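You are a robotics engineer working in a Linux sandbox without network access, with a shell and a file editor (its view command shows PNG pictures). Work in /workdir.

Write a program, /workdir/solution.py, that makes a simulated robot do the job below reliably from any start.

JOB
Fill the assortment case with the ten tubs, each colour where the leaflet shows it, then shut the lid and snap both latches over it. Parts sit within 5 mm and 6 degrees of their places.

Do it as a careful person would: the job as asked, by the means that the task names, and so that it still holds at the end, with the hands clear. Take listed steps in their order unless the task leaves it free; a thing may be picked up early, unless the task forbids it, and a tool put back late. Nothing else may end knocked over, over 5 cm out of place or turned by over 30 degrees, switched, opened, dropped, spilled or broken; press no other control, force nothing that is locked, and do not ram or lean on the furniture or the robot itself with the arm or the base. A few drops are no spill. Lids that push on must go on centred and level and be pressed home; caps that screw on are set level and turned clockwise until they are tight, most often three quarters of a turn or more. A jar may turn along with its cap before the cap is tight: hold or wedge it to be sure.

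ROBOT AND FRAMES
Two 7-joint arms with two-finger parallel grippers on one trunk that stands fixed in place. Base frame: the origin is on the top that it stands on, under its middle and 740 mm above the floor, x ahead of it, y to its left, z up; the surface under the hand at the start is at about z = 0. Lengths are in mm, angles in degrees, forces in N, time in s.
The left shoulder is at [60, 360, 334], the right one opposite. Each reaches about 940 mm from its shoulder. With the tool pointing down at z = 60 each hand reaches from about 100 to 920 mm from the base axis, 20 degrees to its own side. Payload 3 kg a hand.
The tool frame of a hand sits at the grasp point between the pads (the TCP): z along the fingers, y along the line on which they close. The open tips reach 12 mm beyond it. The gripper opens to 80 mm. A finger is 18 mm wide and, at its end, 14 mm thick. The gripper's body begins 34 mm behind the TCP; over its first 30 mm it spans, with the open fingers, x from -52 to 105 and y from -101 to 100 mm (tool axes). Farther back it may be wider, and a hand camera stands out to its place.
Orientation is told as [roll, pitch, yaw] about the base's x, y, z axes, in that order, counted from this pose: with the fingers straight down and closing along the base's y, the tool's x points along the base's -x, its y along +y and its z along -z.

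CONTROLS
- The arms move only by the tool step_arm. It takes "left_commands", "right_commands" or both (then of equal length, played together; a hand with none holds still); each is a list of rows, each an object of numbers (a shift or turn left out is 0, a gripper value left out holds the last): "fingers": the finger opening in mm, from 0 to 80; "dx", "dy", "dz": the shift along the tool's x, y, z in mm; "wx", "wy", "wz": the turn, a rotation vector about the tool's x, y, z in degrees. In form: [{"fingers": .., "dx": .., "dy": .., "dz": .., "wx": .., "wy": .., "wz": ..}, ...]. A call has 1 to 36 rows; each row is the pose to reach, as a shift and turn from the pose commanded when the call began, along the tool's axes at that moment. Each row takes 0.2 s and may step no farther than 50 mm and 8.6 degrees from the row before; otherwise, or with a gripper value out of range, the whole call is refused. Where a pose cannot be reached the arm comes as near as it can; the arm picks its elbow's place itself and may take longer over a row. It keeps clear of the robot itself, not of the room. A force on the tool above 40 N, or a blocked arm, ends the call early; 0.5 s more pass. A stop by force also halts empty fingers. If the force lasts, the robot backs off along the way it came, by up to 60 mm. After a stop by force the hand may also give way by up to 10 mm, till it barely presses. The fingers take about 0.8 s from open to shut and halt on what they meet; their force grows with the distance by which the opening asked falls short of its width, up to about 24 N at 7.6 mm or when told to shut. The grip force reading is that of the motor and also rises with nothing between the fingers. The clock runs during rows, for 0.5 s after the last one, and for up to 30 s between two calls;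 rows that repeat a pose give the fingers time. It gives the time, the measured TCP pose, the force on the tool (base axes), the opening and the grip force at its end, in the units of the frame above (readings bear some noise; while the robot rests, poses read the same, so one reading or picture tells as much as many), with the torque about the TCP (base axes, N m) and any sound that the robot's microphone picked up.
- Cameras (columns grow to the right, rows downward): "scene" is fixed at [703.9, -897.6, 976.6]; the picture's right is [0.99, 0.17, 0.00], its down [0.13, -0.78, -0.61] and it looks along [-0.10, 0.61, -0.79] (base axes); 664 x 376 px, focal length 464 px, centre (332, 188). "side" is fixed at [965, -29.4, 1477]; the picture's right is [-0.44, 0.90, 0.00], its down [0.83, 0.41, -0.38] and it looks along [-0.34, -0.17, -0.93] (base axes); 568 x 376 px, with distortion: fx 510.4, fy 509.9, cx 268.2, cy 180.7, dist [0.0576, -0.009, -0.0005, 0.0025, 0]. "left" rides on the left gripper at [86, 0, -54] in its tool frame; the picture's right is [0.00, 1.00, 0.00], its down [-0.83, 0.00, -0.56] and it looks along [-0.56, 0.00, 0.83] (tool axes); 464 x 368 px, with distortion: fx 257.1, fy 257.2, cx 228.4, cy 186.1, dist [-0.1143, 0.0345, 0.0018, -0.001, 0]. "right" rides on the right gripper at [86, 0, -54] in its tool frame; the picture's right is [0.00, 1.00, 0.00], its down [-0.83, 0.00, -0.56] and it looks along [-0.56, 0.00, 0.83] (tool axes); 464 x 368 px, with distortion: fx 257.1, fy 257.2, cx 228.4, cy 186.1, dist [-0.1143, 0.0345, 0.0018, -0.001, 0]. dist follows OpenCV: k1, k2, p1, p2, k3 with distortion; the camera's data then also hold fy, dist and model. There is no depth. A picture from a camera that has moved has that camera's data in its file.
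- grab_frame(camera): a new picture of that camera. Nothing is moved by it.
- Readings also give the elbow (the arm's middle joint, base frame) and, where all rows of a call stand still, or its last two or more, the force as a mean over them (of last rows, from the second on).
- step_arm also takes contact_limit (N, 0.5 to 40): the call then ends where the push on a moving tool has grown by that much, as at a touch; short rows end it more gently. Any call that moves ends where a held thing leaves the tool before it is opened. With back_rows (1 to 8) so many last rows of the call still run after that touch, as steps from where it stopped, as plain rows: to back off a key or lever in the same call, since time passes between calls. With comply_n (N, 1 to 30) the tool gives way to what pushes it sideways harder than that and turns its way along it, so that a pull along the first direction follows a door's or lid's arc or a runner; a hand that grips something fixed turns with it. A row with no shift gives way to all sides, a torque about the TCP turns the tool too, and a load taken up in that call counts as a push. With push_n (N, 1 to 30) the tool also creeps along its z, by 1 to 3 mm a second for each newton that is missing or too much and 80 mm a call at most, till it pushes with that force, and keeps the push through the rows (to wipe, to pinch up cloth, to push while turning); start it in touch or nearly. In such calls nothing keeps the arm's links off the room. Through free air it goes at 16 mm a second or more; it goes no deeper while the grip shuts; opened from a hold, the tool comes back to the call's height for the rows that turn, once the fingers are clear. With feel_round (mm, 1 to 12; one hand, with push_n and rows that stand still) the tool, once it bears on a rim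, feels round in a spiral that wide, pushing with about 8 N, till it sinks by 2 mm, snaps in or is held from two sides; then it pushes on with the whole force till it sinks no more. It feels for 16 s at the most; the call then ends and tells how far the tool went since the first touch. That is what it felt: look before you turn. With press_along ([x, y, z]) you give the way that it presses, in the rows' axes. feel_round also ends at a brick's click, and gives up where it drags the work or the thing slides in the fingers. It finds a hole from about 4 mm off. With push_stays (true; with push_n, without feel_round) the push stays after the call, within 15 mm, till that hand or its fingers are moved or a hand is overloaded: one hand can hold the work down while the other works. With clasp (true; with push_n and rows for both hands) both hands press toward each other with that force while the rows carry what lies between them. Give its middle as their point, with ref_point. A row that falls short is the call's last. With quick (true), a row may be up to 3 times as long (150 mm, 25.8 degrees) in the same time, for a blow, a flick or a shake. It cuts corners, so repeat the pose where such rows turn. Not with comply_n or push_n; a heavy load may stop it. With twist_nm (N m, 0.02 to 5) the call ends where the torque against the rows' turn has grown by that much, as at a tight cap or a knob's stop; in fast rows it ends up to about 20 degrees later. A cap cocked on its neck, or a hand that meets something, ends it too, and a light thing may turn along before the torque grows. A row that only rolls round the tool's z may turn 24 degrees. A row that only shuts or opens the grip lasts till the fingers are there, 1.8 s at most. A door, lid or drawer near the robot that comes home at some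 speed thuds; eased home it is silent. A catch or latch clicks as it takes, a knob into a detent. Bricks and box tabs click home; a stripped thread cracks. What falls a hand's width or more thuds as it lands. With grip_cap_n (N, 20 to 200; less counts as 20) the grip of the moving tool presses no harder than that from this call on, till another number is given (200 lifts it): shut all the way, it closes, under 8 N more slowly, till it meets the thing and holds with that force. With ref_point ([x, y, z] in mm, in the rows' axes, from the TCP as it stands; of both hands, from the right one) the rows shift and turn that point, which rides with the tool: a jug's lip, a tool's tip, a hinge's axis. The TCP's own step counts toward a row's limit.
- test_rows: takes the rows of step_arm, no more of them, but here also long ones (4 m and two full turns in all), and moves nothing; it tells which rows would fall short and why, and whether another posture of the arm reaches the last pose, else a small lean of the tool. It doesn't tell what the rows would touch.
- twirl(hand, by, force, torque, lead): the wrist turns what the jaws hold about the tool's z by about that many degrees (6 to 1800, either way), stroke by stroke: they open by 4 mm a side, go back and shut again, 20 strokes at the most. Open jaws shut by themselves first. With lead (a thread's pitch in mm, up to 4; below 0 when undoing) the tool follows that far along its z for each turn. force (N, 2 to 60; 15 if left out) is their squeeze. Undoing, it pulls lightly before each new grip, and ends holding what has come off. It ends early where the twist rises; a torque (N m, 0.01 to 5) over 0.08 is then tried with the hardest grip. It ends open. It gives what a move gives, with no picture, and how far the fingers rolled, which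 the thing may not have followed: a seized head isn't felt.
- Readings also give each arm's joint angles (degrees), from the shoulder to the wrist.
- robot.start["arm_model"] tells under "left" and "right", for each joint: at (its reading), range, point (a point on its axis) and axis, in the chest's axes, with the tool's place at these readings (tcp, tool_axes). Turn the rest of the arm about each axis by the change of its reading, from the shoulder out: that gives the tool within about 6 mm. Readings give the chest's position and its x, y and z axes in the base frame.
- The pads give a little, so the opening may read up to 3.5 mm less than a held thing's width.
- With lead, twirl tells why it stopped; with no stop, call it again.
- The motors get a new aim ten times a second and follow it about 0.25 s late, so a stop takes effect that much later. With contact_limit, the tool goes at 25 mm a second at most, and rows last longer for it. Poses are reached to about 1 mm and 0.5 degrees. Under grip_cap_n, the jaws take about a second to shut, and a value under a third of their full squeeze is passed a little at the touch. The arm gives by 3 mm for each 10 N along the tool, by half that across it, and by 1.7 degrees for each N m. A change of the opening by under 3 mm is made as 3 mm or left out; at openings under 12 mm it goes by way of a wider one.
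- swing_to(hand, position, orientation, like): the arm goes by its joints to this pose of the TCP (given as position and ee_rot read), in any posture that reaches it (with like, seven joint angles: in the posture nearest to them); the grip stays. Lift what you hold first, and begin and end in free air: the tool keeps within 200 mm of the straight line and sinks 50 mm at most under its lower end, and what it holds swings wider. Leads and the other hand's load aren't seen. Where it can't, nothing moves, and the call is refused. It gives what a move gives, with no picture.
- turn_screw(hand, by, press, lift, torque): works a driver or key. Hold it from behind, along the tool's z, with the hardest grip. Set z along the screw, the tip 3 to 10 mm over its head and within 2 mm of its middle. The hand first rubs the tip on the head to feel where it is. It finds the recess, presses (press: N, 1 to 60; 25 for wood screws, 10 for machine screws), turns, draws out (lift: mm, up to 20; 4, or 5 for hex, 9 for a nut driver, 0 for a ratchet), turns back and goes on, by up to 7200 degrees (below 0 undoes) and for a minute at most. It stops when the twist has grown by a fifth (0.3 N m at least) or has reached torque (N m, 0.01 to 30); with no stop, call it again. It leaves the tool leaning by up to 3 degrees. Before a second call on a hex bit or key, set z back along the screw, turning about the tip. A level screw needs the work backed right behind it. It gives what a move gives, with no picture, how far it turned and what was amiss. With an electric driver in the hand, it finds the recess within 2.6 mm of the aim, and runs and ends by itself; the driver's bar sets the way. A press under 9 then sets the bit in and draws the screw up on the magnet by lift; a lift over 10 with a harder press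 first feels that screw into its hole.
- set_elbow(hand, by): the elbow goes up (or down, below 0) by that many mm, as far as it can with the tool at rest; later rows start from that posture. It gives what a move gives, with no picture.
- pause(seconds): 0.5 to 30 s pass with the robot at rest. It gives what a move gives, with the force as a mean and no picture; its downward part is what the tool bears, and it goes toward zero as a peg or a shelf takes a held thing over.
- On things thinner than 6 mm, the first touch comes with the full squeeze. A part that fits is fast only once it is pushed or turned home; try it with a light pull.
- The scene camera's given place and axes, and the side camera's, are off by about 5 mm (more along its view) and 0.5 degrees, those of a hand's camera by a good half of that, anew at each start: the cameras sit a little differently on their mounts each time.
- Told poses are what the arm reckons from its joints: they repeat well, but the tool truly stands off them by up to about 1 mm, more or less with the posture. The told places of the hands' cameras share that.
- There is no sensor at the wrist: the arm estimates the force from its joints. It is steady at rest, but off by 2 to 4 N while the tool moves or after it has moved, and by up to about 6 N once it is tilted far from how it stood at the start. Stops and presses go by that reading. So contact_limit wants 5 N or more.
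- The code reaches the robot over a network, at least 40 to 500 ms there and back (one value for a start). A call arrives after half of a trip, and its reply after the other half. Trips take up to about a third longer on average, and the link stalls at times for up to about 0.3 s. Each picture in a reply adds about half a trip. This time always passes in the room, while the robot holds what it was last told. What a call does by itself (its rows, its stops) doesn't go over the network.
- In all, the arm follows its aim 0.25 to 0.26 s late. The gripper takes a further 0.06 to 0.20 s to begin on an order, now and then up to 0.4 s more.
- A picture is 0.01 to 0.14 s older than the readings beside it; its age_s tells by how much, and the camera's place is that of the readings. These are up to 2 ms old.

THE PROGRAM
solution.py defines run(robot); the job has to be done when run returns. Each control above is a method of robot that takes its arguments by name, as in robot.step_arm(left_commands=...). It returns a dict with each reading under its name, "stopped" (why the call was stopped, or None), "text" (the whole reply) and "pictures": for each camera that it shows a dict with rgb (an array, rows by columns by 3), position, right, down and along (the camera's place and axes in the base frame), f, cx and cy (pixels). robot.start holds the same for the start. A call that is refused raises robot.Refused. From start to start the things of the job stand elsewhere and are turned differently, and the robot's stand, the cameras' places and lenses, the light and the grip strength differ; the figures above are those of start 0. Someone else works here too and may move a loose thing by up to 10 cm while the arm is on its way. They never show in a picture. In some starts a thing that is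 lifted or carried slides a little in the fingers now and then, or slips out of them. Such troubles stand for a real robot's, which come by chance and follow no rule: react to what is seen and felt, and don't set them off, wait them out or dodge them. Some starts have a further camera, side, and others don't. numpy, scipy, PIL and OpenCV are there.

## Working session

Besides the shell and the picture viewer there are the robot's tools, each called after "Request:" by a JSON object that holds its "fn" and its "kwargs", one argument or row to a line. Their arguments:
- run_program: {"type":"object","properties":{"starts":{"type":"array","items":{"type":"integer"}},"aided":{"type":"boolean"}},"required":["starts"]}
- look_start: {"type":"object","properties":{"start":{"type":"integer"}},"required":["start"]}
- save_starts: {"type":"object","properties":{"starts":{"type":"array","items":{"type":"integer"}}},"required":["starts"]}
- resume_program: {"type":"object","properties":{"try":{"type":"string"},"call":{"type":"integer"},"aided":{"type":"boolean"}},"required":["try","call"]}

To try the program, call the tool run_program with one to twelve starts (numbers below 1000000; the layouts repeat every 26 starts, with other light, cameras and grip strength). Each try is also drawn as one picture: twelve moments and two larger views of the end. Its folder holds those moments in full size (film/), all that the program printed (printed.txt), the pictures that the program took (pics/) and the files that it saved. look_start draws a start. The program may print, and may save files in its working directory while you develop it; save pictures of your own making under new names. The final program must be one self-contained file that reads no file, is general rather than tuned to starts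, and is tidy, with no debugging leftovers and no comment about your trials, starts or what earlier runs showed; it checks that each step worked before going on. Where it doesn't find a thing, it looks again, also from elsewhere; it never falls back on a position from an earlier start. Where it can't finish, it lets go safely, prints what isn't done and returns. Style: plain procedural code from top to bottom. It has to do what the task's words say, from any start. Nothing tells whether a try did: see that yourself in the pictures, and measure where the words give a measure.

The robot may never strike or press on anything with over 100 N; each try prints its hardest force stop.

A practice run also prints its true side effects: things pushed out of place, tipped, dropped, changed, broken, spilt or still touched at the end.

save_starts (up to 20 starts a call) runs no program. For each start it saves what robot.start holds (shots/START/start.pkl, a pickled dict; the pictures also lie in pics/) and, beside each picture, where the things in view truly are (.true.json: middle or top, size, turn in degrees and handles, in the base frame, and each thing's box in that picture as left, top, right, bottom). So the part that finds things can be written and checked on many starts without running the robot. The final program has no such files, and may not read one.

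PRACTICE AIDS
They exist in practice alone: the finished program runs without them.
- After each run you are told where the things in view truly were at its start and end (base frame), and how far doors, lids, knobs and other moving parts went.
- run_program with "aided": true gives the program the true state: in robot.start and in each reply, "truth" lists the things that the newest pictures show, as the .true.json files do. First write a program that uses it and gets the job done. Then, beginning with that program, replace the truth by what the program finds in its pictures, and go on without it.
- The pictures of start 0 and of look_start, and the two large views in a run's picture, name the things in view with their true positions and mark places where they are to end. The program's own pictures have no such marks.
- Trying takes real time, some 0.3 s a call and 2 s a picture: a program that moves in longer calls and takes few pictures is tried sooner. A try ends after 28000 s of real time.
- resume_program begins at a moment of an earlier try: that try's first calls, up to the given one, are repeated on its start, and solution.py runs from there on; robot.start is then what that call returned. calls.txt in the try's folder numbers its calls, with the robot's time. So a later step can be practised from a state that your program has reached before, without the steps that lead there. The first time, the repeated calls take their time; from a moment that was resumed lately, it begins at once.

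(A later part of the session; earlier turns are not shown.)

```bash
cd /workdir; cat src/a_head.py src/b_shapes.py src/c_motion.py
```

```text
"""Fills the assortment case as its leaflet shows, shuts the lid and snaps both latches.

Poses are 4x4 matrices in the base frame (mm, degrees). A solid is an array of its eight corners.
"""
import itertools

import cv2
import numpy as np
from scipy.ndimage import gaussian_filter, gaussian_filter1d, maximum_filter, minimum_filter
from scipy.spatial.transform import Rotation

HANDS = ("right", "left")
UP = np.array([0.0, 0.0, 1.0])
S = {}  # what the program knows at present


# ---------------------------------------------------------------- geometry

CORNERS = np.array([[-1, -1], [1, -1], [1, 1], [-1, 1]])
FACES = np.array([(0, 3, 2, 1), (4, 5, 6, 7), (0, 1, 5, 4), (1, 2, 6, 5), (2, 3, 7, 6), (3, 0, 4, 7)])
FACE_LEFT_OF = {(face[i - 1], face[i]): n for n, face in enumerate(FACES) for i in range(4)}
EDGES = np.array([(a, b, n, FACE_LEFT_OF[b, a]) for (a, b), n in FACE_LEFT_OF.items() if a < b])
NO_FACE = 6


def frame(place=(0, 0, 0), turn=(0, 0, 0)):
    """A pose from a place and a rotation vector."""
    pose = np.eye(4)
    pose[:3, :3] = cv2.Rodrigues(np.radians(np.array(turn, float)))[0]
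    pose[:3, 3] = place
    return pose


def apply(pose, points):
    return np.asarray(points, float) @ pose[:3, :3].T + pose[:3, 3]


def inverse(pose):
    return np.linalg.inv(pose)


def turn_of(pose):
    return np.degrees(Rotation.from_matrix(pose[:3, :3]).as_rotvec())


def heading(pose):
    return np.degrees(np.arctan2(pose[1, 0], pose[0, 0]))


def shifted(pose, by):
    return frame(by) @ pose


def raised(pose, height):
    return shifted(pose, UP * max(height - pose[2, 3], 0))


def apart(first, second):
    """The distance and the angle between two poses."""
    return np.linalg.norm(first[:3, 3] - second[:3, 3]), np.linalg.norm(turn_of(inverse(first) @ second))


def tool_pose(place, yaw, pitch=0):
    """The tool pointing down, turned by yaw, then leant about the line on which its fingers close."""
    return frame(place, (0, 0, yaw)) @ frame(turn=(0, 180 + pitch, 0))


def lean_and_yaw(pose):
    """Splits a tool pose into its lean from straight down (a rotation vector) and its yaw."""
    axis = np.cross(-UP, pose[:3, 2])
    size = np.linalg.norm(axis)
    lean = axis / max(size, 1e-9) * np.degrees(np.arctan2(size, -pose[2, 2]))
    return lean, heading(frame(turn=-lean) @ pose) + 180


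def wrap(angle):
    return (angle + 180) % 360 - 180


def ramp(value, zero, one):
    return np.clip((value - zero) / (one - zero), 0, 1)


def rectangle(xs, ys, z):
    return np.array([(xs[0], ys[0], z), (xs[1], ys[0], z), (xs[1], ys[1], z), (xs[0], ys[1], z)], float)


def block(xs, ys, zs):
    return np.vstack([rectangle(xs, ys, z) for z in zs])


def face_normals(solids):
    corners = solids[..., FACES, :]
    normals = np.cross(corners[..., 2, :] - corners[..., 0, :], corners[..., 3, :] - corners[..., 1, :])
    return normals / np.linalg.norm(normals, axis=-1, keepdims=True)


def gap(solids, others, far=30):
    """The least distance between two groups of solids, by separating axes, up to far; negative where they overlap."""
    solids, others = np.reshape(solids, (-1, 8, 3)), np.reshape(others, (-1, 8, 3))
    rough = np.maximum(solids.min(1)[:, None] - others.max(1), others.min(1) - solids.max(1)[:, None]).max(-1)
    mine, theirs = np.nonzero(rough < far)
    if not len(mine):
        return far
    first, second = solids[mine], others[theirs]
    sides = [solid[:, [1, 3, 4]] - solid[:, :1] for solid in (first, second)]
    across = np.cross(sides[0][:, :, None], sides[1][:, None]).reshape(-1, 9, 3) + 1e-6
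    across /= np.linalg.norm(across, axis=-1, keepdims=True)
    axes = np.concatenate([face_normals(first), face_normals(second), across], 1).transpose(0, 2, 1)
    first, second = first @ axes, second @ axes
    return min(far, np.maximum(first.min(1) - second.max(1), second.min(1) - first.max(1)).max(1).min())


# ---------------------------------------------------------------- the shapes of things

def outline(corners, edges):
    """What the pictures are matched with: corners, edges (two corners and the faces on either side) and faces."""
    normals = face_normals(corners[:8])
    return dict(corners=corners, edges=np.array(edges), normals=normals, levels=(corners[FACES[:, 0]] * normals).sum(1))


def tub_shape(half):
    """A tub's frame lies in its middle, with y along its 55 mm side. It has a lip and a window on top."""
    body = np.vstack([rectangle((2.6 - half, half - 2.6), (-24.3, 24.3), -22), rectangle((-half, half), (-27.5, 27.5), 22)])
    window = rectangle((8 - half, half - 8), (-17.5, 17.5), 22)
    under_lip = rectangle((1 - half, half - 1), (-26.5, 26.5), 20)
    window_edges = [(8 + (i + 1) % 4, 8 + i, 1, NO_FACE) for i in range(4)]
    top_edges = [(4 + i, 4 + (i + 1) % 4, 1, NO_FACE) for i in range(4)]
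    body_edges = [(a, b + 8 * (b == a + 4), left, right) for a, b, left, right in EDGES]
    corners = np.vstack([body, window, under_lip])
    return dict(outline(corners, body_edges + window_edges), solid=body, top=outline(corners, top_edges + window_edges))


COLOURS = ("orange", "white", "red", "yellow", "blue", "green")
BIG = ("orange", "white")
TUB = {colour: tub_shape(40.5 if colour in BIG else 20) for colour in COLOURS}
RESTS = [frame(turn=turn) for turn in ((0, 0, 0), (0, 87, 0), (86, 0, 0), (180, 0, 0))]

# The case's frame lies on the table under its middle, with y toward the hinge.
FLOOR, RIM, LID_TOP = 6.0, 50.5, 55.5
HINGE, LID_OPEN, LID_REACH = np.array([0, 61.5, 53]), 108, 133
LATCH_X, LATCH_Y, LATCH_Z, LATCH_OPEN, LATCH_REACH = (-75, 75), -62.5, 27, 65, 31
CASE = outline(block((-126, 126), (-59.3, 59.3), (0, RIM)), EDGES)
CASE_FRONT = outline(CASE["corners"], EDGES[(CASE["corners"][EDGES[:, :2], 1] < 0).any(1)])
SHUT_CASE = outline(block((-126, 126), (-59.3, 59.3), (0, LID_TOP)), CASE_FRONT["edges"])
WALLS = [block(xs, ys, (0, RIM)) for xs, ys in (((-126, 126), (-59.3, -56.3)), ((-126, 126), (56.3, 59.3)),
                                                ((-126, -123), (-59.3, 59.3)), ((123, 126), (-59.3, 59.3)))]

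# The leaflet's frame lies in the middle of its lower edge; the sheet leans back from there.
SHEET = frame((0, 0, 5), (62, 0, 0))
LEAFLET = outline(apply(SHEET, block((-210, 210), (0, 297), (-2, 0))), EDGES[(EDGES[:, :2] % 4 < 2).any(1)])
PLAN_MIDDLE, PLAN_CELL, POCKET = np.array([100.5, 47]), np.array([20.2, 28]), np.array([41, 56])

TABLE_TOP = block((-500, 1500), (-1500, 1500), (-50, 12))
HAND = [block((-20, 20), (-101, 101), (-70, -34)), block((-24, 24), (-101, 101), (-120, -70)),
        block((-53, -29), (-17, 17), (-82, -41)), block((68, 105), (-21, 21), (-82, -46)),
        block((20, 70), (-6, 6), (-96, -64)), block((-43, 43), (-43, 43), (-260, -98)),
        block((-25, 25), (-97, -30), (-158, -110))]
LINK = block((-54, 54), (-54, 54), (-54, 54))
CAMERA_AT, CAMERA_ALONG = np.array([86, 0, -54]), np.array([-0.563, 0, 0.8265])


def lid_solids(angle):
    hinge = frame(HINGE, (-angle, 0, 0))
    return apply(hinge, [block((-127, 127), (-122, 0), (-3, 3)), block((-31, 31), (-LID_REACH - 1, -120), (-3, 3))])


def latch_solid(x, angle):
    return apply(frame((x, LATCH_Y, LATCH_Z), (angle, 0, 0)), block((-18, 18), (-1.5, 10.5), (0, LATCH_REACH + 0.5)))


def finger_solids(opening):
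    y = opening / 2
    finger = [block((-9, 9), (y, y + 14), (-5, 12)),
              np.vstack([rectangle((-14, 14), (y, y + 30), -34), rectangle((-9, 9), (y, y + 14), -5)])]
    return [*finger, *(np.array(finger) * [-1, -1, 1])]


def tub_solid(tub):
    return apply(tub["pose"], TUB[tub["colour"]]["solid"])


def held_solid(pose):
    """The held tub with the tool at this pose."""
    return apply(pose @ inverse(S["held"]["grip"]), TUB[S["held"]["colour"]]["solid"])


def case_solids():
    parts = [*WALLS, *lid_solids(S["lid"]), *(latch_solid(x, angle) for x, angle in S["latches"].items())]
    return list(apply(S["case"], parts))


def seat_pose(slot):
    return S["case"] @ frame((*slot["place"], FLOOR + 22))


def things(leave_out=None):
    """All that is known to stand on the table."""
    solids = [tub_solid(tub) for tub in S["tubs"] if tub is not leave_out]
    if S["case"] is not None:
        solids += case_solids()
        solids += [apply(seat_pose(slot), TUB[slot["colour"]]["solid"]) for slot in S["slots"] if slot["filled"]]
    if S["leaflet"] is not None:
        solids.append(apply(S["leaflet"], LEAFLET["corners"]))
    return solids


# ---------------------------------------------------------------- the arms

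def other_hand(hand):
    return HANDS[1 - HANDS.index(hand)]


def note(reply):
    S["now"].update(reply)
    return reply


def tool(hand):
    pose = frame(S["now"][hand + "_position"])
    pose[:3, :3] = Rotation.from_euler("xyz", S["now"][hand + "_ee_rot"], degrees=True).as_matrix()
    return pose @ frame(turn=(0, 180, 0))


def joints(hand):
    return np.array(S["now"][hand + "_joint angles"])


def opening(hand):
    return S["now"][hand + "_width"]


def force(hand):
    return np.array(S["now"][hand + "_ft_force"])


def arm(hand, angles):
    """The tool's pose at these joint angles, and a point on each joint's axis with its direction."""
    model = S["robot"].start["arm_model"][hand]
    pose, points, axes = S["chest"], [], []
    for at, point, axis, angle in zip(model["at"], np.array(model["point"]), np.array(model["axis"]), angles):
        points.append(apply(pose, point))
        axes.append(pose[:3, :3] @ axis)
        turn = frame(turn=axis * (angle - at))
        turn[:3, 3] = point - turn[:3, :3] @ point
        pose = pose @ turn
    end = frame(model["tcp"])
    end[:3, :3] = np.transpose(model["tool_axes"])
    return pose @ end, np.array(points), np.array(axes)


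def hand_solids(pose, width):
    return apply(pose, HAND + finger_solids(width))


def arm_solids(hand, angles):
    points = arm(hand, angles)[1]
    elbow, wrist = points[3], points[5]
    return LINK + (wrist + np.linspace(0, 1, 6)[:, None] * (elbow - wrist))[:, None]


def solve(hand, angles, goal, margin, free=np.ones(7)):
    """The posture that the arm comes to on its way to a pose, or None where it would near a limit or fall short."""
    low, high = np.transpose(S["robot"].start["arm_model"][hand]["range"])
    low = np.maximum(low, [-360, -360, -360, 32, -360, 2, -360])  # clear of a stretched elbow and a straight wrist
    for _ in range(12):
        pose, points, axes = arm(hand, angles)
        error = np.r_[(goal[:3, 3] - pose[:3, 3]) / 300, cv2.Rodrigues(goal[:3, :3] @ pose[:3, :3].T)[0][:, 0]]
        rates = np.vstack([np.cross(axes, pose[:3, 3] - points).T / 300, axes.T]) * free
        step = np.degrees(rates.T @ np.linalg.solve(rates @ rates.T + 3e-4 * np.eye(6), error))
        angles = angles + step * min(1, 30 / (abs(step).max() + 1e-6))
        if abs(error).max() < 0.02:
            return angles if (angles > low + margin).all() and (angles < high - margin).all() else None
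    return None


def follow(hand, angles, poses):
    """The postures by which the arm would follow these poses, beginning with its first, or None."""
    chain = [angles]
    for pose in poses:
        chain.append(solve(hand, chain[-1], pose, 4))
        if chain[-1] is None:
            return None
    return chain


def postures(hand, goal):
    """The postures in which the arm reaches a pose with room to spare: with the elbow up, then swung to either side."""
    wrist, side = goal[:2, 3] - 200 * goal[:2, 2] - S["shoulder"][hand][:2], 1 if hand == "right" else -1
    outward = np.degrees(np.arctan2(wrist[1], wrist[0]))
    roll = wrap(side * (outward - lean_and_yaw(goal)[1]) + 45) - 45
    for lift, swing in ((30, 0), (38, 60), (38, -60), (58, 70), (58, -70)) if np.linalg.norm(wrist) < 840 else ():
        guess = np.array([side * outward - 0.9 * swing, lift, swing, 130, -swing, 50, roll])
        angles = solve(hand, guess, goal, 12, np.arange(7) != (1 if swing else 2))
        if angles is not None and angles[5] > (30 if swing else 18):
            yield angles


def posture(hand, goal):
    return next(postures(hand, goal), None)


def glide(start, goal, step=45, degrees=8, long_way=False):
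    """Poses in even steps from start to goal; long_way turns the wrist the other way round."""
    (lean, yaw), (last_lean, last_yaw) = lean_and_yaw(start), lean_and_yaw(goal)
    turn = wrap(last_yaw - yaw)
    turn -= 360 * np.sign(turn) * long_way
    shift = goal[:3, 3] - start[:3, 3]
    count = int(max(np.linalg.norm(shift) / step, np.hypot(np.linalg.norm(last_lean - lean), 1.05 * turn) / degrees)) + 1
    return [frame(start[:3, 3] + shift * part, lean + (last_lean - lean) * part) @ tool_pose((0, 0, 0), yaw + turn * part)
            for part in np.arange(1, count + 1) / count]


def rows_for(hand, poses):
    back = inverse(tool(hand))
    return [dict(zip(("dx", "dy", "dz", "wx", "wy", "wz"), map(float, [*(back @ pose)[:3, 3], *turn_of(back @ pose)])))
            for pose in poses]


def play(hand, poses, widths=None, **options):
    """Moves a hand through poses. True if nothing stopped it."""
    for first in range(0, len(poses), 36):
        rows = rows_for(hand, poses[first:first + 36])
        if widths is not None:
            for row, width in zip(rows, np.broadcast_to(widths, len(poses))[first:]):
                row["fingers"] = float(width)
        reply = note(S["robot"].step_arm(**{hand + "_commands": rows}, **options))
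        S["heard"] += str(reply.get("heard", ""))
        if reply["stopped"]:
            return False
    return True


def move(hand, goal, step=25):
    return play(hand, glide(tool(hand), goal, step))


def feel(hand, goal, limit=8):
    """Moves slowly toward a pose and stops at a touch. Gives the distance that was left."""
    play(hand, glide(tool(hand), goal, 4, 2), contact_limit=limit)
    return apart(tool(hand), goal)[0]


def set_fingers(hand, width):
    note(S["robot"].step_arm(**{hand + "_commands": [dict(fingers=float(width))] * 2}))


def route(hand, goal, width=0, onward=()):
    """The legs of the lowest clear way to a pose (up, across, down) after which the arm can follow onward, or None."""
    here, other = tool(hand), other_hand(hand)
    around = [TABLE_TOP, *things(), *hand_solids(tool(other), opening(other)), *arm_solids(other, joints(other))]
    body = HAND + finger_solids(opening(hand)) + finger_solids(width or opening(hand))
    if S["held"] and hand == S["hand"]:
        body.append(held_solid(np.eye(4)))

    def room(start, end):
        return gap([apply(pose, body) for pose in [start] + glide(start, end, 20, 5)], around)

    for height in (0, 150, 190, 230, 270, 320, 380):
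        start, end = raised(here, height), raised(goal, height)
        if any(room(low, high) < min(room(low, low) - 1.5, 10) for low, high in ((here, start), (goal, end))):
            continue
        for long_way in (False, True):
            across = glide(start, end, long_way=long_way)
            if min(room(first, second) for first, second in zip([start] + across, across)) < 16:
                continue
            legs = [glide(here, start, 30), across, glide(end, goal, 30)]
            chain = follow(hand, joints(hand), [*itertools.chain(*legs), *onward])
            if chain and gap([arm_solids(hand, angles) for angles in chain[1:]], around) > 0:
                return legs
    return None


def go_along(hand, legs, width=None):
    return all(apart(tool(hand), leg[-1])[0] < 1.5 and len(leg) == 1 or play(hand, leg, width) for leg in legs)


def swing_over(hand, goal, onward):
    """Brings the arm high over a pose by its joints, in a posture from which it can go down to it and onward."""
    high, back = raised(goal, 320), [goal, *onward][::-1]
    for angles in postures(hand, back[0]):
        chain = follow(hand, angles, back + glide(goal, high, 30))
        if not chain:
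            continue
        near = tool_pose(high[:3, 3], lean_and_yaw(tool(hand))[1])
        if not go_along(hand, route(hand, near) or [glide(tool(hand), raised(tool(hand), 350), 30)]) or tool(hand)[2, 3] < 300:
            return
        turn = Rotation.from_matrix((high @ frame(turn=(0, 180, 0)))[:3, :3]).as_euler("xyz", degrees=True)
        try:
            note(S["robot"].swing_to(hand=hand, position=high[:3, 3].tolist(), orientation=turn.tolist(), like=chain[-1].tolist()))
            return
        except S["robot"].Refused:
            continue


def travel(hand, goal, width=None, onward=()):
    """Takes a hand to a pose through free air. True if it got there."""
    legs = route(hand, goal, width, onward)
    if legs is None:
        swing_over(hand, goal, onward)
        legs = route(hand, goal, width, onward)
    return legs is not None and go_along(hand, legs, width) and apart(tool(hand), goal)[0] < 6


def park(hand):
    goal = tool_pose((430, 630, 350), 0) if hand == "left" else tool_pose((430, -700, 350), 0)
    return apart(tool(hand), goal)[0] < 10 or travel(hand, goal)


def take_turn(hand):
    park(other_hand(hand))
    S["hand"] = hand
```

```bash
cd /workdir; cat src/d_vision.py src/e_find.py
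```

```text
# ---------------------------------------------------------------- pictures

LINEAR = ((np.arange(256) / 255) ** 2.2).astype(np.float32)
WOOD = np.array([1.6, 1.0, 0.5], np.float32)


def told_pose(raw):
    pose = frame(raw["position"])
    pose[:3, :3] = np.transpose([raw["right"], raw["down"], raw["along"]])
    return pose


def prepare(raw, hand, width):
    """A picture in linear light, balanced on the table's wood, with the fingers masked out."""
    light = LINEAR[raw["rgb"]]
    red, green, blue = light[::3, ::3].reshape(-1, 3).T
    woody = (red > 1.15 * green) & (red < 2.1 * green) & (blue < 0.8 * green) & (blue > 0.3 * green)
    if woody.mean() > 0.08 or hand not in S["wood"]:
        wood = light[::3, ::3].reshape(-1, 3)[woody]
        S["wood"][hand] = np.median(wood[wood[:, 1] > 0.8 * np.median(wood[:, 1])], 0) if len(wood) else WOOD / 3
    told = told_pose(raw)
    pic = dict(hand=hand, told=told, tool=told @ inverse(S["mount"][hand]), light=light * (WOOD / S["wood"][hand]), maps={},
               focal=np.array([raw["f"], raw.get("fy", raw["f"])]), centre=np.array([raw["cx"], raw["cy"]]),
               dist=raw.get("dist", np.zeros(5)), clear=np.pad(np.ones(np.subtract(light.shape[:2], 6), np.float32), 3))
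    pic["clear"] = blanked(pic["clear"], pic, apply(pic["tool"], finger_solids(width)), grow=7)
    return pic


def snap(hand):
    return prepare(S["robot"].grab_frame(camera=hand)["pictures"][hand], hand, opening(hand))


def camera(pic):
    return pic["told"] @ S["eye"][pic["hand"]]


def project(pic, points):
    local = apply(inverse(camera(pic)), points)
    x, y = np.moveaxis(local[..., :2] / np.maximum(local[..., 2:], 1), -1, 0)
    k1, k2, p1, p2, k3 = pic["dist"]
    r2 = np.minimum(x * x + y * y, 2)
    gain = 1 + r2 * (k1 + r2 * (k2 + r2 * k3))
    bent = [x * gain + 2 * p1 * x * y + p2 * (r2 + 2 * x * x), y * gain + 2 * p2 * x * y + p1 * (r2 + 2 * y * y)]
    return np.clip(np.stack(bent, -1) * pic["focal"] + pic["centre"], -3000, 3000)


def sample(image, pixels):
    flat = np.resize(pixels.astype(np.float32).reshape(-1, 2), (pixels.size // 2048 + 1, 1024, 2))
    values = cv2.remap(image, flat, None, cv2.INTER_LINEAR)
    return values.reshape(-1, *image.shape[2:])[:pixels.size // 2].reshape(pixels.shape[:-1] + image.shape[2:])


def blanked(image, pic, solids, grow=2):
    """A copy of an image with the outlines of solids blanked."""
    image = image.copy()
    for solid in solids:
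        first, second = solid[EDGES[:, 0]], solid[EDGES[:, 1]]
        points = (first + np.linspace(0, 1, 7)[:, None, None] * (second - first)).reshape(-1, 3)
        points = points[apply(inverse(camera(pic)), points)[:, 2] > 15]
        if len(points):
            hull = cv2.convexHull(np.round(project(pic, points)).astype(np.int32))
            cv2.fillConvexPoly(image, hull, 0)
            cv2.polylines(image, [hull], True, 0, 2 * grow + 1)
    return image


def masked(pic, solids):
    """The picture without the parts that these solids hide."""
    return dict(pic, clear=blanked(pic["clear"], pic, solids, grow=3))


def likeness(pic, colour):
    """For each pixel, from 0 to 1, how much it looks like a colour of tub, like wood, or like anything but wood."""
    if colour not in pic["maps"]:
        red, green, blue = cv2.split(cv2.GaussianBlur(pic["light"], (0, 0), 0.6) + 0.004)
        most, least = np.maximum(np.maximum(red, green), blue), np.minimum(np.minimum(red, green), blue)
        strength = 1 - least / most
        hue = (green - blue) / np.maximum(red - blue, 1e-3)
        warm = ramp(red / most, 0.85, 1)
        if colour == "red":
            like = warm * ramp(strength, 0.4, 0.6) * ramp(hue, 0.16, 0.09) * ramp(hue, -0.3, -0.15)
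        elif colour == "orange":
            like = warm * ramp(strength - 0.6 * np.clip(hue - 0.2, 0, 1), 0.74, 0.84) * ramp(hue, 0.08, 0.13) * ramp(hue, 0.35, 0.27)
        elif colour == "yellow":
            like = warm * ramp(strength + 0.6 * np.clip(hue - 0.48, 0, 0.2), 0.79, 0.89) * ramp(hue, 0.27, 0.35)
        elif colour == "green":
            like = ramp(green / np.maximum(red, blue), 1.2, 1.7)
        elif colour == "blue":
            like = ramp(blue / np.maximum(red, green), 1.3, 1.8)
        elif colour == "white":
            brightest = cv2.dilate(cv2.medianBlur(least, 5), np.ones((19, 19)))
            like = ramp(strength, 0.6, 0.4) * ramp(least, 0.25, 0.55) * ramp(least / brightest, 0.4, 0.75)
        elif colour == "wood":
            like = warm * ramp(strength, 0.42, 0.58) * ramp(strength, 0.92, 0.85) * ramp(hue, 0.15, 0.25) * ramp(hue, 0.75, 0.62)
        else:
            like = 1 - likeness(pic, "wood")
        pic["maps"][colour] = like.astype(np.float32)
    return pic["maps"][colour]


def facing(shape, poses, pic, colour):
    """Which faces show their colour to the camera. White shows only on faces that look up into the light."""
    eyes = np.einsum("nji,nj->ni", poses[:, :3, :3], camera(pic)[:3, 3] - poses[:, :3, 3])
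    shown = eyes @ shape["normals"].T > shape["levels"]
    if colour == "white":
        shown &= poses[:, 2, :3] @ shape["normals"].T > 0.6
    return np.c_[shown, np.zeros(len(poses))]


def contrast(shape, poses, pic, colour, image, width):
    """For many poses: how far the colour lies just inside the outline and not outside, and how much outline shows."""
    first, second, left, right = shape["edges"].T
    shown = facing(shape, poses, pic, colour)
    corners = project(pic, shape["corners"] @ poses[:, :3, :3].transpose(0, 2, 1) + poses[:, None, :3, 3])
    along = corners[:, second] - corners[:, first]
    length = np.linalg.norm(along, axis=-1) + 1e-6
    side = shown[:, left] - shown[:, right]
    inward = (along[..., ::-1] * [1, -1] * (width * side / length)[..., None])[:, :, None]
    pixels = corners[:, first, None] + along[:, :, None] * np.linspace(0.12, 0.88, 5)[:, None]
    weight = sample(pic["clear"], pixels) * (length * abs(side))[..., None] / 5
    step = sample(image, pixels + inward) - sample(image, pixels - 1.4 * inward)
    return (step * weight).sum((1, 2)), weight.sum((1, 2)), (length * abs(side)).sum(1)


def pixels_per_mm(pic, place):
    return pic["focal"][0] / max(apply(inverse(camera(pic)), place)[2], 50)


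def fitness(shape, poses, pic, colour, image, width):
    """For many poses: the length of outline that the picture bears out, less a share of all that should show."""
    scale = pixels_per_mm(pic, poses[0, :3, 3])
    total, seen, _ = contrast(shape, poses, pic, colour, image, max(width * scale, 1.7))
    return (total - 0.25 * seen) / scale


def quality(shape, pose, pics, colour, share=0.5):
    """The outline's contrast, up to 1, in the best two pictures that show that share of it; nan if none does."""
    found = []
    for pic in pics:
        width = max(2 * pixels_per_mm(pic, pose[:3, 3]), 1.7)
        total, seen, whole = contrast(shape, pose[None], pic, colour, likeness(pic, colour), width)
        if seen[0] > share * whole[0]:
            found.append(total[0] / seen[0])
    return np.mean(sorted(found)[-2:]) if found else np.nan


def climb(shape, poses, pics, colour, images, blurs, shake, keep):
    """Shakes many poses about, keeps what fits the pictures better, and drops the worst from round to round."""
    rng = np.random.default_rng(len(poses))
    for blur, count in zip(blurs, keep):
        soft = [cv2.GaussianBlur(image, (0, 0), 0.5 * blur * pixels_per_mm(pic, poses[0, :3, 3]))
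                for pic, image in zip(pics, images)]
        tries = int(np.clip(300 / len(poses), 1, 60))
        for _ in range(1 if tries == 1 else 3):
            noise = rng.normal(size=(len(poses), tries, 6)) * shake * blur * rng.uniform(0.1, 1, (len(poses), tries, 1))
            noise[:, 0] = 0
            noise, trial = noise.reshape(-1, 6), np.repeat(poses, tries, 0)
            trial[:, :3, :3] = Rotation.from_rotvec(noise[:, 3:], degrees=True).as_matrix() @ trial[:, :3, :3]
            trial[:, :3, 3] += noise[:, :3]
            score = sum(fitness(shape, trial, pic, colour, image, blur) for pic, image in zip(pics, soft))
            best = score.reshape(-1, tries).argmax(1) + np.arange(len(poses)) * tries
            poses, score = trial[best], score[best]
        poses = poses[np.argsort(-score)[:count]]
    return poses


def edge_marks(shape, pose, pic, colour, reach):
    """Points on a solid's outline, how a shift of each moves it outward in the picture, and how far off the edge is."""
    shown = facing(shape, pose[None], pic, colour)[0]
    corners = apply(pose, shape["corners"])
    points, ways = [np.zeros((0, 3))], [np.zeros((0, 3))]
    for first, second, left, right in shape["edges"]:
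        if shown[left] != shown[right]:
            along = corners[second] - corners[first]
            length = np.linalg.norm(along)
            points.append(corners[first] + np.linspace(3, length - 3, int(length / 2.5))[:, None] * along / length)
            ways.append(np.tile(along * (shown[left] - shown[right]), (len(points[-1]), 1)))
    points, ways = np.vstack(points), np.vstack(ways)
    pixels = project(pic, points)
    slope = np.stack([project(pic, points + 0.1 * axis) - pixels for axis in np.eye(3)], -1) / 0.1
    outward = np.einsum("nij,nj->ni", slope, ways)[:, ::-1] * [-1, 1]
    outward /= np.linalg.norm(outward, axis=1, keepdims=True) + 1e-9
    steps = np.arange(-reach - 3, reach + 3.1, 0.5)
    lines = pixels[:, None] + outward[:, None] * steps[:, None]
    change = np.linalg.norm(gaussian_filter1d(sample(pic["light"], lines), 1.6, axis=1, order=1), axis=-1)
    like = sample(likeness(pic, colour), lines)
    drop = np.clip(np.roll(like, 5, 1) - np.roll(like, -5, 1), 0, 1)
    peak = (change >= np.roll(change, 1, 1)) & (change > np.roll(change, -1, 1)) & (abs(steps) <= reach)
    merit = peak * np.sqrt(change) * drop * (1 - 0.5 * (steps / reach) ** 2) * sample(pic["clear"], lines)
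    rows, at = np.arange(len(points)), np.clip(merit.argmax(1), 1, len(steps) - 2)
    before, top, after = (change[rows, at + k] for k in (-1, 0, 1))
    offset = steps[at] + 0.25 * (before - after) / np.minimum(before - 2 * top + after, -1e-9)
    weight = np.where(merit[rows, at] > 0, ramp(drop[rows, at], 0.15, 0.6), 0)
    good = weight > 0
    return points[good], np.einsum("ni,nij->nj", outward, slope)[good], offset[good], weight[good]


def motion_rows(points, pull, pose):
    """How edge points move in the picture with a shift (mm) and a turn (degrees) of a pose about its own axes."""
    return np.c_[pull @ pose[:3, :3], np.radians(np.cross(points - pose[:3, 3], pull) @ pose[:3, :3])]


def refine(things, reaches, calibrate=None):
    """Lays the outlines of things on the pictures' edges. Gives each one's pose and its doubt in its own axes.

    A thing is (outline, colour, pose, how far it may move, pictures).
    With calibrate, the mounting of that hand's camera is solved for as well.
    """
    poses = [thing[2] for thing in things]
    spread = np.concatenate([thing[3] for thing in things] + [[2.5] * 3 + [0.25] * 3 if calibrate else [1e-4] * 6])
    stiffness, moved = np.diag(1 / spread ** 2), np.zeros(len(spread))
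    for reach in reaches:
        rows, offsets, weights = [], [], []
        for n, (shape, colour, _, _, pics) in enumerate(things):
            for pic in pics:
                points, pull, offset, weight = edge_marks(shape, poses[n], pic, colour, reach)
                rows.append(np.zeros((len(points), len(spread))))
                rows[-1][:, 6 * n:6 * n + 6] = motion_rows(points, pull, poses[n])
                rows[-1][:, -6:] = -motion_rows(points, pull, camera(pic))
                offsets.append(offset)
                weights.append(weight)
        rows, offsets, weights = np.vstack(rows), np.concatenate(offsets), np.concatenate(weights)
        step = np.zeros(len(spread))
        for softness in np.geomspace(reach, reach / 4, 5):
            trust = weights / (1 + ((offsets - rows @ step) / softness) ** 2)
            normal = rows.T @ (rows * trust[:, None]) + stiffness
            step = np.linalg.solve(normal, rows.T @ (trust * offsets) - stiffness @ moved)
        moved += step
        poses = [pose @ frame(part[:3], part[3:]) for pose, part in zip(poses, step.reshape(-1, 6))]
        if calibrate:
            S["eye"][calibrate] = S["eye"][calibrate] @ frame(step[-6:-3], step[-3:])
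    return list(zip(poses, np.sqrt(np.diag(np.linalg.inv(normal))).reshape(-1, 6)))


# ---------------------------------------------------------------- finding things in pictures

TABLE = ((200, 800), (-850, 450))
FLAT = (20, 20, 0.8, 0.1, 0.1, 10)
LOOSE = (5, 5, 5, 8, 8, 8)
SLIDE = np.array([1, 1, 0, 0, 0, 0.6])
TUMBLE = np.array([1, 1, 0.7, 1.3, 1.3, 2])


def grid_over(area, step, height):
    x, y = np.meshgrid(np.arange(*area[0], step), np.arange(*area[1], step))
    return np.stack([x, y, np.full(x.shape, height)], -1).astype(float)


def area_round(pose, radius):
    return [(value - radius, value + radius) for value in pose[:2, 3]]


def mean_over_views(pics, images, points, doubt=0.0):
    """The mean of the images at these points, over the pictures that show them."""
    total, count = 0, doubt + 1e-6
    for pic, image in zip(pics, images):
        pixels = project(pic, points)
        seen = sample(pic["clear"], pixels)
        total, count = total + seen * sample(image, pixels), count + seen
    return total / count


def showing(pics, place, most=4):
    """The nearest pictures that show a place."""
    around = place + np.c_[CORNERS * 15, np.zeros(4)]
    pics = [pic for pic in pics if sample(pic["clear"], project(pic, around)).mean() > 0.7]
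    return sorted(pics, key=lambda pic: np.linalg.norm(camera(pic)[:3, 3] - place))[:most]


def flat_seeds(places, yaws):
    seeds = np.tile([frame(turn=(0, 0, yaw)) for yaw in yaws], (len(places), 1, 1))
    seeds[:, :3, 3] = np.repeat(places, len(yaws), 0)
    return seeds


def find_case(pics, area):
    """The open case's pose, or None. The yellow latches tell its front from its back."""
    images = [likeness(pic, "solid") for pic in pics]
    places = grid_over(area, 14, 0).reshape(-1, 3)
    places = places[mean_over_views(pics, [cv2.blur(image, (41, 41)) for image in images], places + 25 * UP, 0.2) > 0.6]
    if not len(places):
        return None
    best, found = 0.45, None
    for rough in climb(CASE, flat_seeds(places, range(0, 180, 12)), pics, "solid", images, (12, 10, 6), SLIDE, (40, 15, 6)):
        for turned in (rough, rough @ frame(turn=(0, 0, 180))):
            pose = climb(CASE_FRONT, turned[None], pics, "solid", images, (8, 4, 2), SLIDE, (1, 1, 1))[0]
            latches = apply(pose, [(x + dx, -78, 42) for x in LATCH_X for dx in (-10, 0, 10)])
            yellow = mean_over_views(pics, [likeness(pic, "yellow") for pic in pics], latches).mean()
            merit = quality(CASE_FRONT, pose, pics, "solid") * (0.5 + yellow)
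            if merit > best:
                best, found = merit, pose
    return found


def case_thing(pose, pics, hidden_by=()):
    """The case as refine takes it, in pictures without what hides its edges."""
    parts = [latch_solid(x, angle) for x, angle in S["latches"].items()] + list(lid_solids(S["lid"])[not S["lid"]:])
    hidden_by = [*hidden_by, *apply(pose, parts), *(tub_solid(tub) for tub in S["tubs"])]
    return CASE_FRONT if S["lid"] else SHUT_CASE, "solid", pose, FLAT, [masked(pic, hidden_by) for pic in pics]


def match_tub(colour, pics, images, place):
    """Tries a tub upright, on each side and upside down near a place. Gives the best fit's quality and pose."""
    shape, fits = TUB[colour], []
    for n, rest in enumerate(RESTS):
        seeds = flat_seeds([place], range(0, 360, 15 if n in (1, 2) else 30)) @ rest
        pose = climb(shape, seeds, pics, colour, images, (6, 4, 3, 2), TUMBLE, (8, 4, 3, 1))[0]
        pose = refine([(shape, colour, pose, LOOSE, pics)], (3, 2, 2))[0][0]
        score = sum(fitness(shape, pose[None], pic, colour, image, 2)[0] for pic, image in zip(pics, images))
        lowest = np.sort(apply(pose, shape["solid"])[:, 2])
        if -8 < lowest[0] < 65:
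            unsteady = ramp(lowest[2] - lowest[0], 5, 15) + (pose[2, 2] < -0.5)
            fits.append((score * (1 - 0.05 * unsteady), quality(shape, pose, pics, colour), pose))
            if n == 0 and fits[0][1] > 0.8 and pose[2, 2] > 0.8:
                break
    return max(fits, key=lambda fit: fit[0])[1:] if fits else (0, None)


def colour_images(colour, pics, leave_out=None):
    """Where the pictures show a colour that nothing known accounts for."""
    known = [tub_solid(tub) for tub in S["tubs"] if tub["colour"] == colour and tub is not leave_out]
    known += [apply(seat_pose(slot), TUB[colour]["solid"]) for slot in S["slots"] if slot["filled"] and slot["colour"] == colour]
    if colour == "yellow":
        known += case_solids()[-2:]
    if S["leaflet"] is not None:
        known.append(apply(S["leaflet"], LEAFLET["corners"]))
    return [blanked(likeness(pic, colour), pic, known, grow=1) for pic in pics]


def find_tub(colour, pics, area):
    """The pose of the best-fitting tub of that colour in an area that isn't known yet, or None."""
    places = grid_over(area, 4, 48 if colour == "white" else 32).reshape(-1, 3)
    blobs = []
    for pic, image in zip(pics, colour_images(colour, pics)):
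        rims = cv2.findContours((image > 0.5).astype(np.uint8), cv2.RETR_EXTERNAL, cv2.CHAIN_APPROX_SIMPLE)[0]
        cv2.drawContours(image, rims, -1, 1, -1)
        scale = pic["focal"][0] / camera(pic)[2, 3]
        blobs.append(cv2.GaussianBlur(image, (0, 0), 16 * scale) - cv2.GaussianBlur(image, (0, 0), 45 * scale))
    votes = mean_over_views(pics, blobs, places, 0.3)
    best, found = 0.5, None
    for _ in range(6):
        if votes.max() < 0.12 or best > 0.75:
            break
        place = places[votes.argmax()] * [1, 1, 0] + 28 * UP
        votes[np.linalg.norm((places - place)[:, :2], axis=1) < 35] = 0
        views = showing(pics, place)
        if views:
            merit, pose = match_tub(colour, views, colour_images(colour, views), place)
            if merit > best:
                best, found = merit, pose
    return found


def missing_colours():
    """A colour for each empty pocket for which no tub is known."""
    wanted = [slot["colour"] for slot in S["slots"] if not slot["filled"]]
    for tub in S["tubs"] + [S["held"]] * bool(S["held"]):
        if tub["colour"] in wanted:
            wanted.remove(tub["colour"])
    return wanted


def find_missing(pics, area, close=False):
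    for colour in missing_colours():
        pose = find_tub(colour, pics, area)
        if pose is not None:
            S["tubs"].append(dict(colour=colour, pose=pose, sure=close or pose[2, 2] > 0.95))


def unhidden(pic, place, solids):
    """The picture without those of these solids that stand between the camera and a place."""
    far = 0.85 * apply(inverse(camera(pic)), place)
    sight = apply(camera(pic), np.vstack([rectangle((-1, 1), (-1, 1), 0), rectangle((-20, 20), (-20, 20), 0) + far]))
    return masked(pic, [solid for solid in solids if gap(sight, solid) < 0])


def refit(shape, colour, pose, spread, pics, reaches):
    """One thing's pose laid on the pictures, and how well they bear it out."""
    pose = refine([(shape, colour, pose, spread, pics)], reaches)[0][0]
    return pose, quality(shape, pose, pics, colour)


def find_leaflet(pics):
    """The leaflet's pose and its plan: each tub's colour and place in the case. None if it can't be read."""
    images = [likeness(pic, "solid") for pic in pics]
    seeds = flat_seeds(grid_over(((150, 550), (-450, 450)), 30, 0).reshape(-1, 3), range(30, 151, 6))
    for rough in climb(LEAFLET, seeds, pics, "solid", images, (18, 14, 8, 4), SLIDE * [1, 1, 1, 1, 1, 0.4], (60, 20, 8, 4)):
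        pose = refine([(LEAFLET, "solid", rough, FLAT, pics)], (6, 3, 2))[0][0]
        for pic in pics:
            slots = read_plan(pic, pose)
            if slots:
                return pose, slots
    return None


def read_plan(pic, leaflet):
    """Reads the twelve cells of the leaflet's view from above. None unless they make two cells of each colour."""
    hues = dict(red=0, orange=22, yellow=47, green=135, blue=218)
    patch = np.c_[np.array(list(itertools.product((-4, 0, 4), (-6, 0, 6)))), np.zeros(9)]
    cells = np.array([(column - 2.5, row) for row in (0.5, -0.5) for column in range(6)])
    places = np.c_[PLAN_MIDDLE + np.vstack([cells, [(-4, 0), (4, 0)]]) * PLAN_CELL, np.zeros(14)]
    pixels = project(pic, apply(leaflet @ SHEET, places[:, None] + patch))
    if sample(pic["clear"], pixels).min() < 1:
        return None
    seen = np.median(sample(pic["light"], pixels), 1)
    seen = cv2.cvtColor((seen[None, :12] / (seen[12:].mean(0) + 1e-6)).clip(0) ** (1 / 2.2), cv2.COLOR_RGB2HSV)[0]
    names = np.array(["white" if strength < 0.25 else min(hues, key=lambda name: abs(wrap(hue - hues[name])))
                      for hue, strength, _ in seen])
    slots = []
    for colour in COLOURS:
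        places = cells[names == colour] * POCKET
        if len(places) != 2 or colour in BIG and np.linalg.norm(places[0] - places[1]) > POCKET[0] + 1:
            return None
        slots += [dict(colour=colour, place=place, filled=False) for place in ([places.mean(0)] if colour in BIG else places)]
    return slots


def find_spots(pics):
    """Places on the table or a board to set a tub down at, each with a measure of how uneven it looks."""
    pics = [masked(pic, [*case_solids(), *(tub_solid(tub) for tub in S["tubs"])]) for pic in pics]
    places = grid_over(TABLE, 10, 5)
    seen = np.any([sample(pic["clear"], project(pic, places)) > 0.99 for pic in pics], 0)
    near = gaussian_filter(seen * 1.0, 2)
    wood, shade = (gaussian_filter(seen * mean_over_views(pics, images, places), 2) / (near + 1e-6)
                   for images in ([likeness(pic, "wood") for pic in pics], [np.log(pic["light"][..., 0] + 0.05) for pic in pics]))
    sound = minimum_filter(wood * (near > 0.02), 9) > 0.8
    uneven = maximum_filter(shade, 5) - minimum_filter(shade, 5)
    return [(rough, place * [1, 1, 0]) for rough, place, good in
            zip(uneven[::3, ::3].ravel(), places[::3, ::3].reshape(-1, 3), sound[::3, ::3].ravel()) if good]
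```

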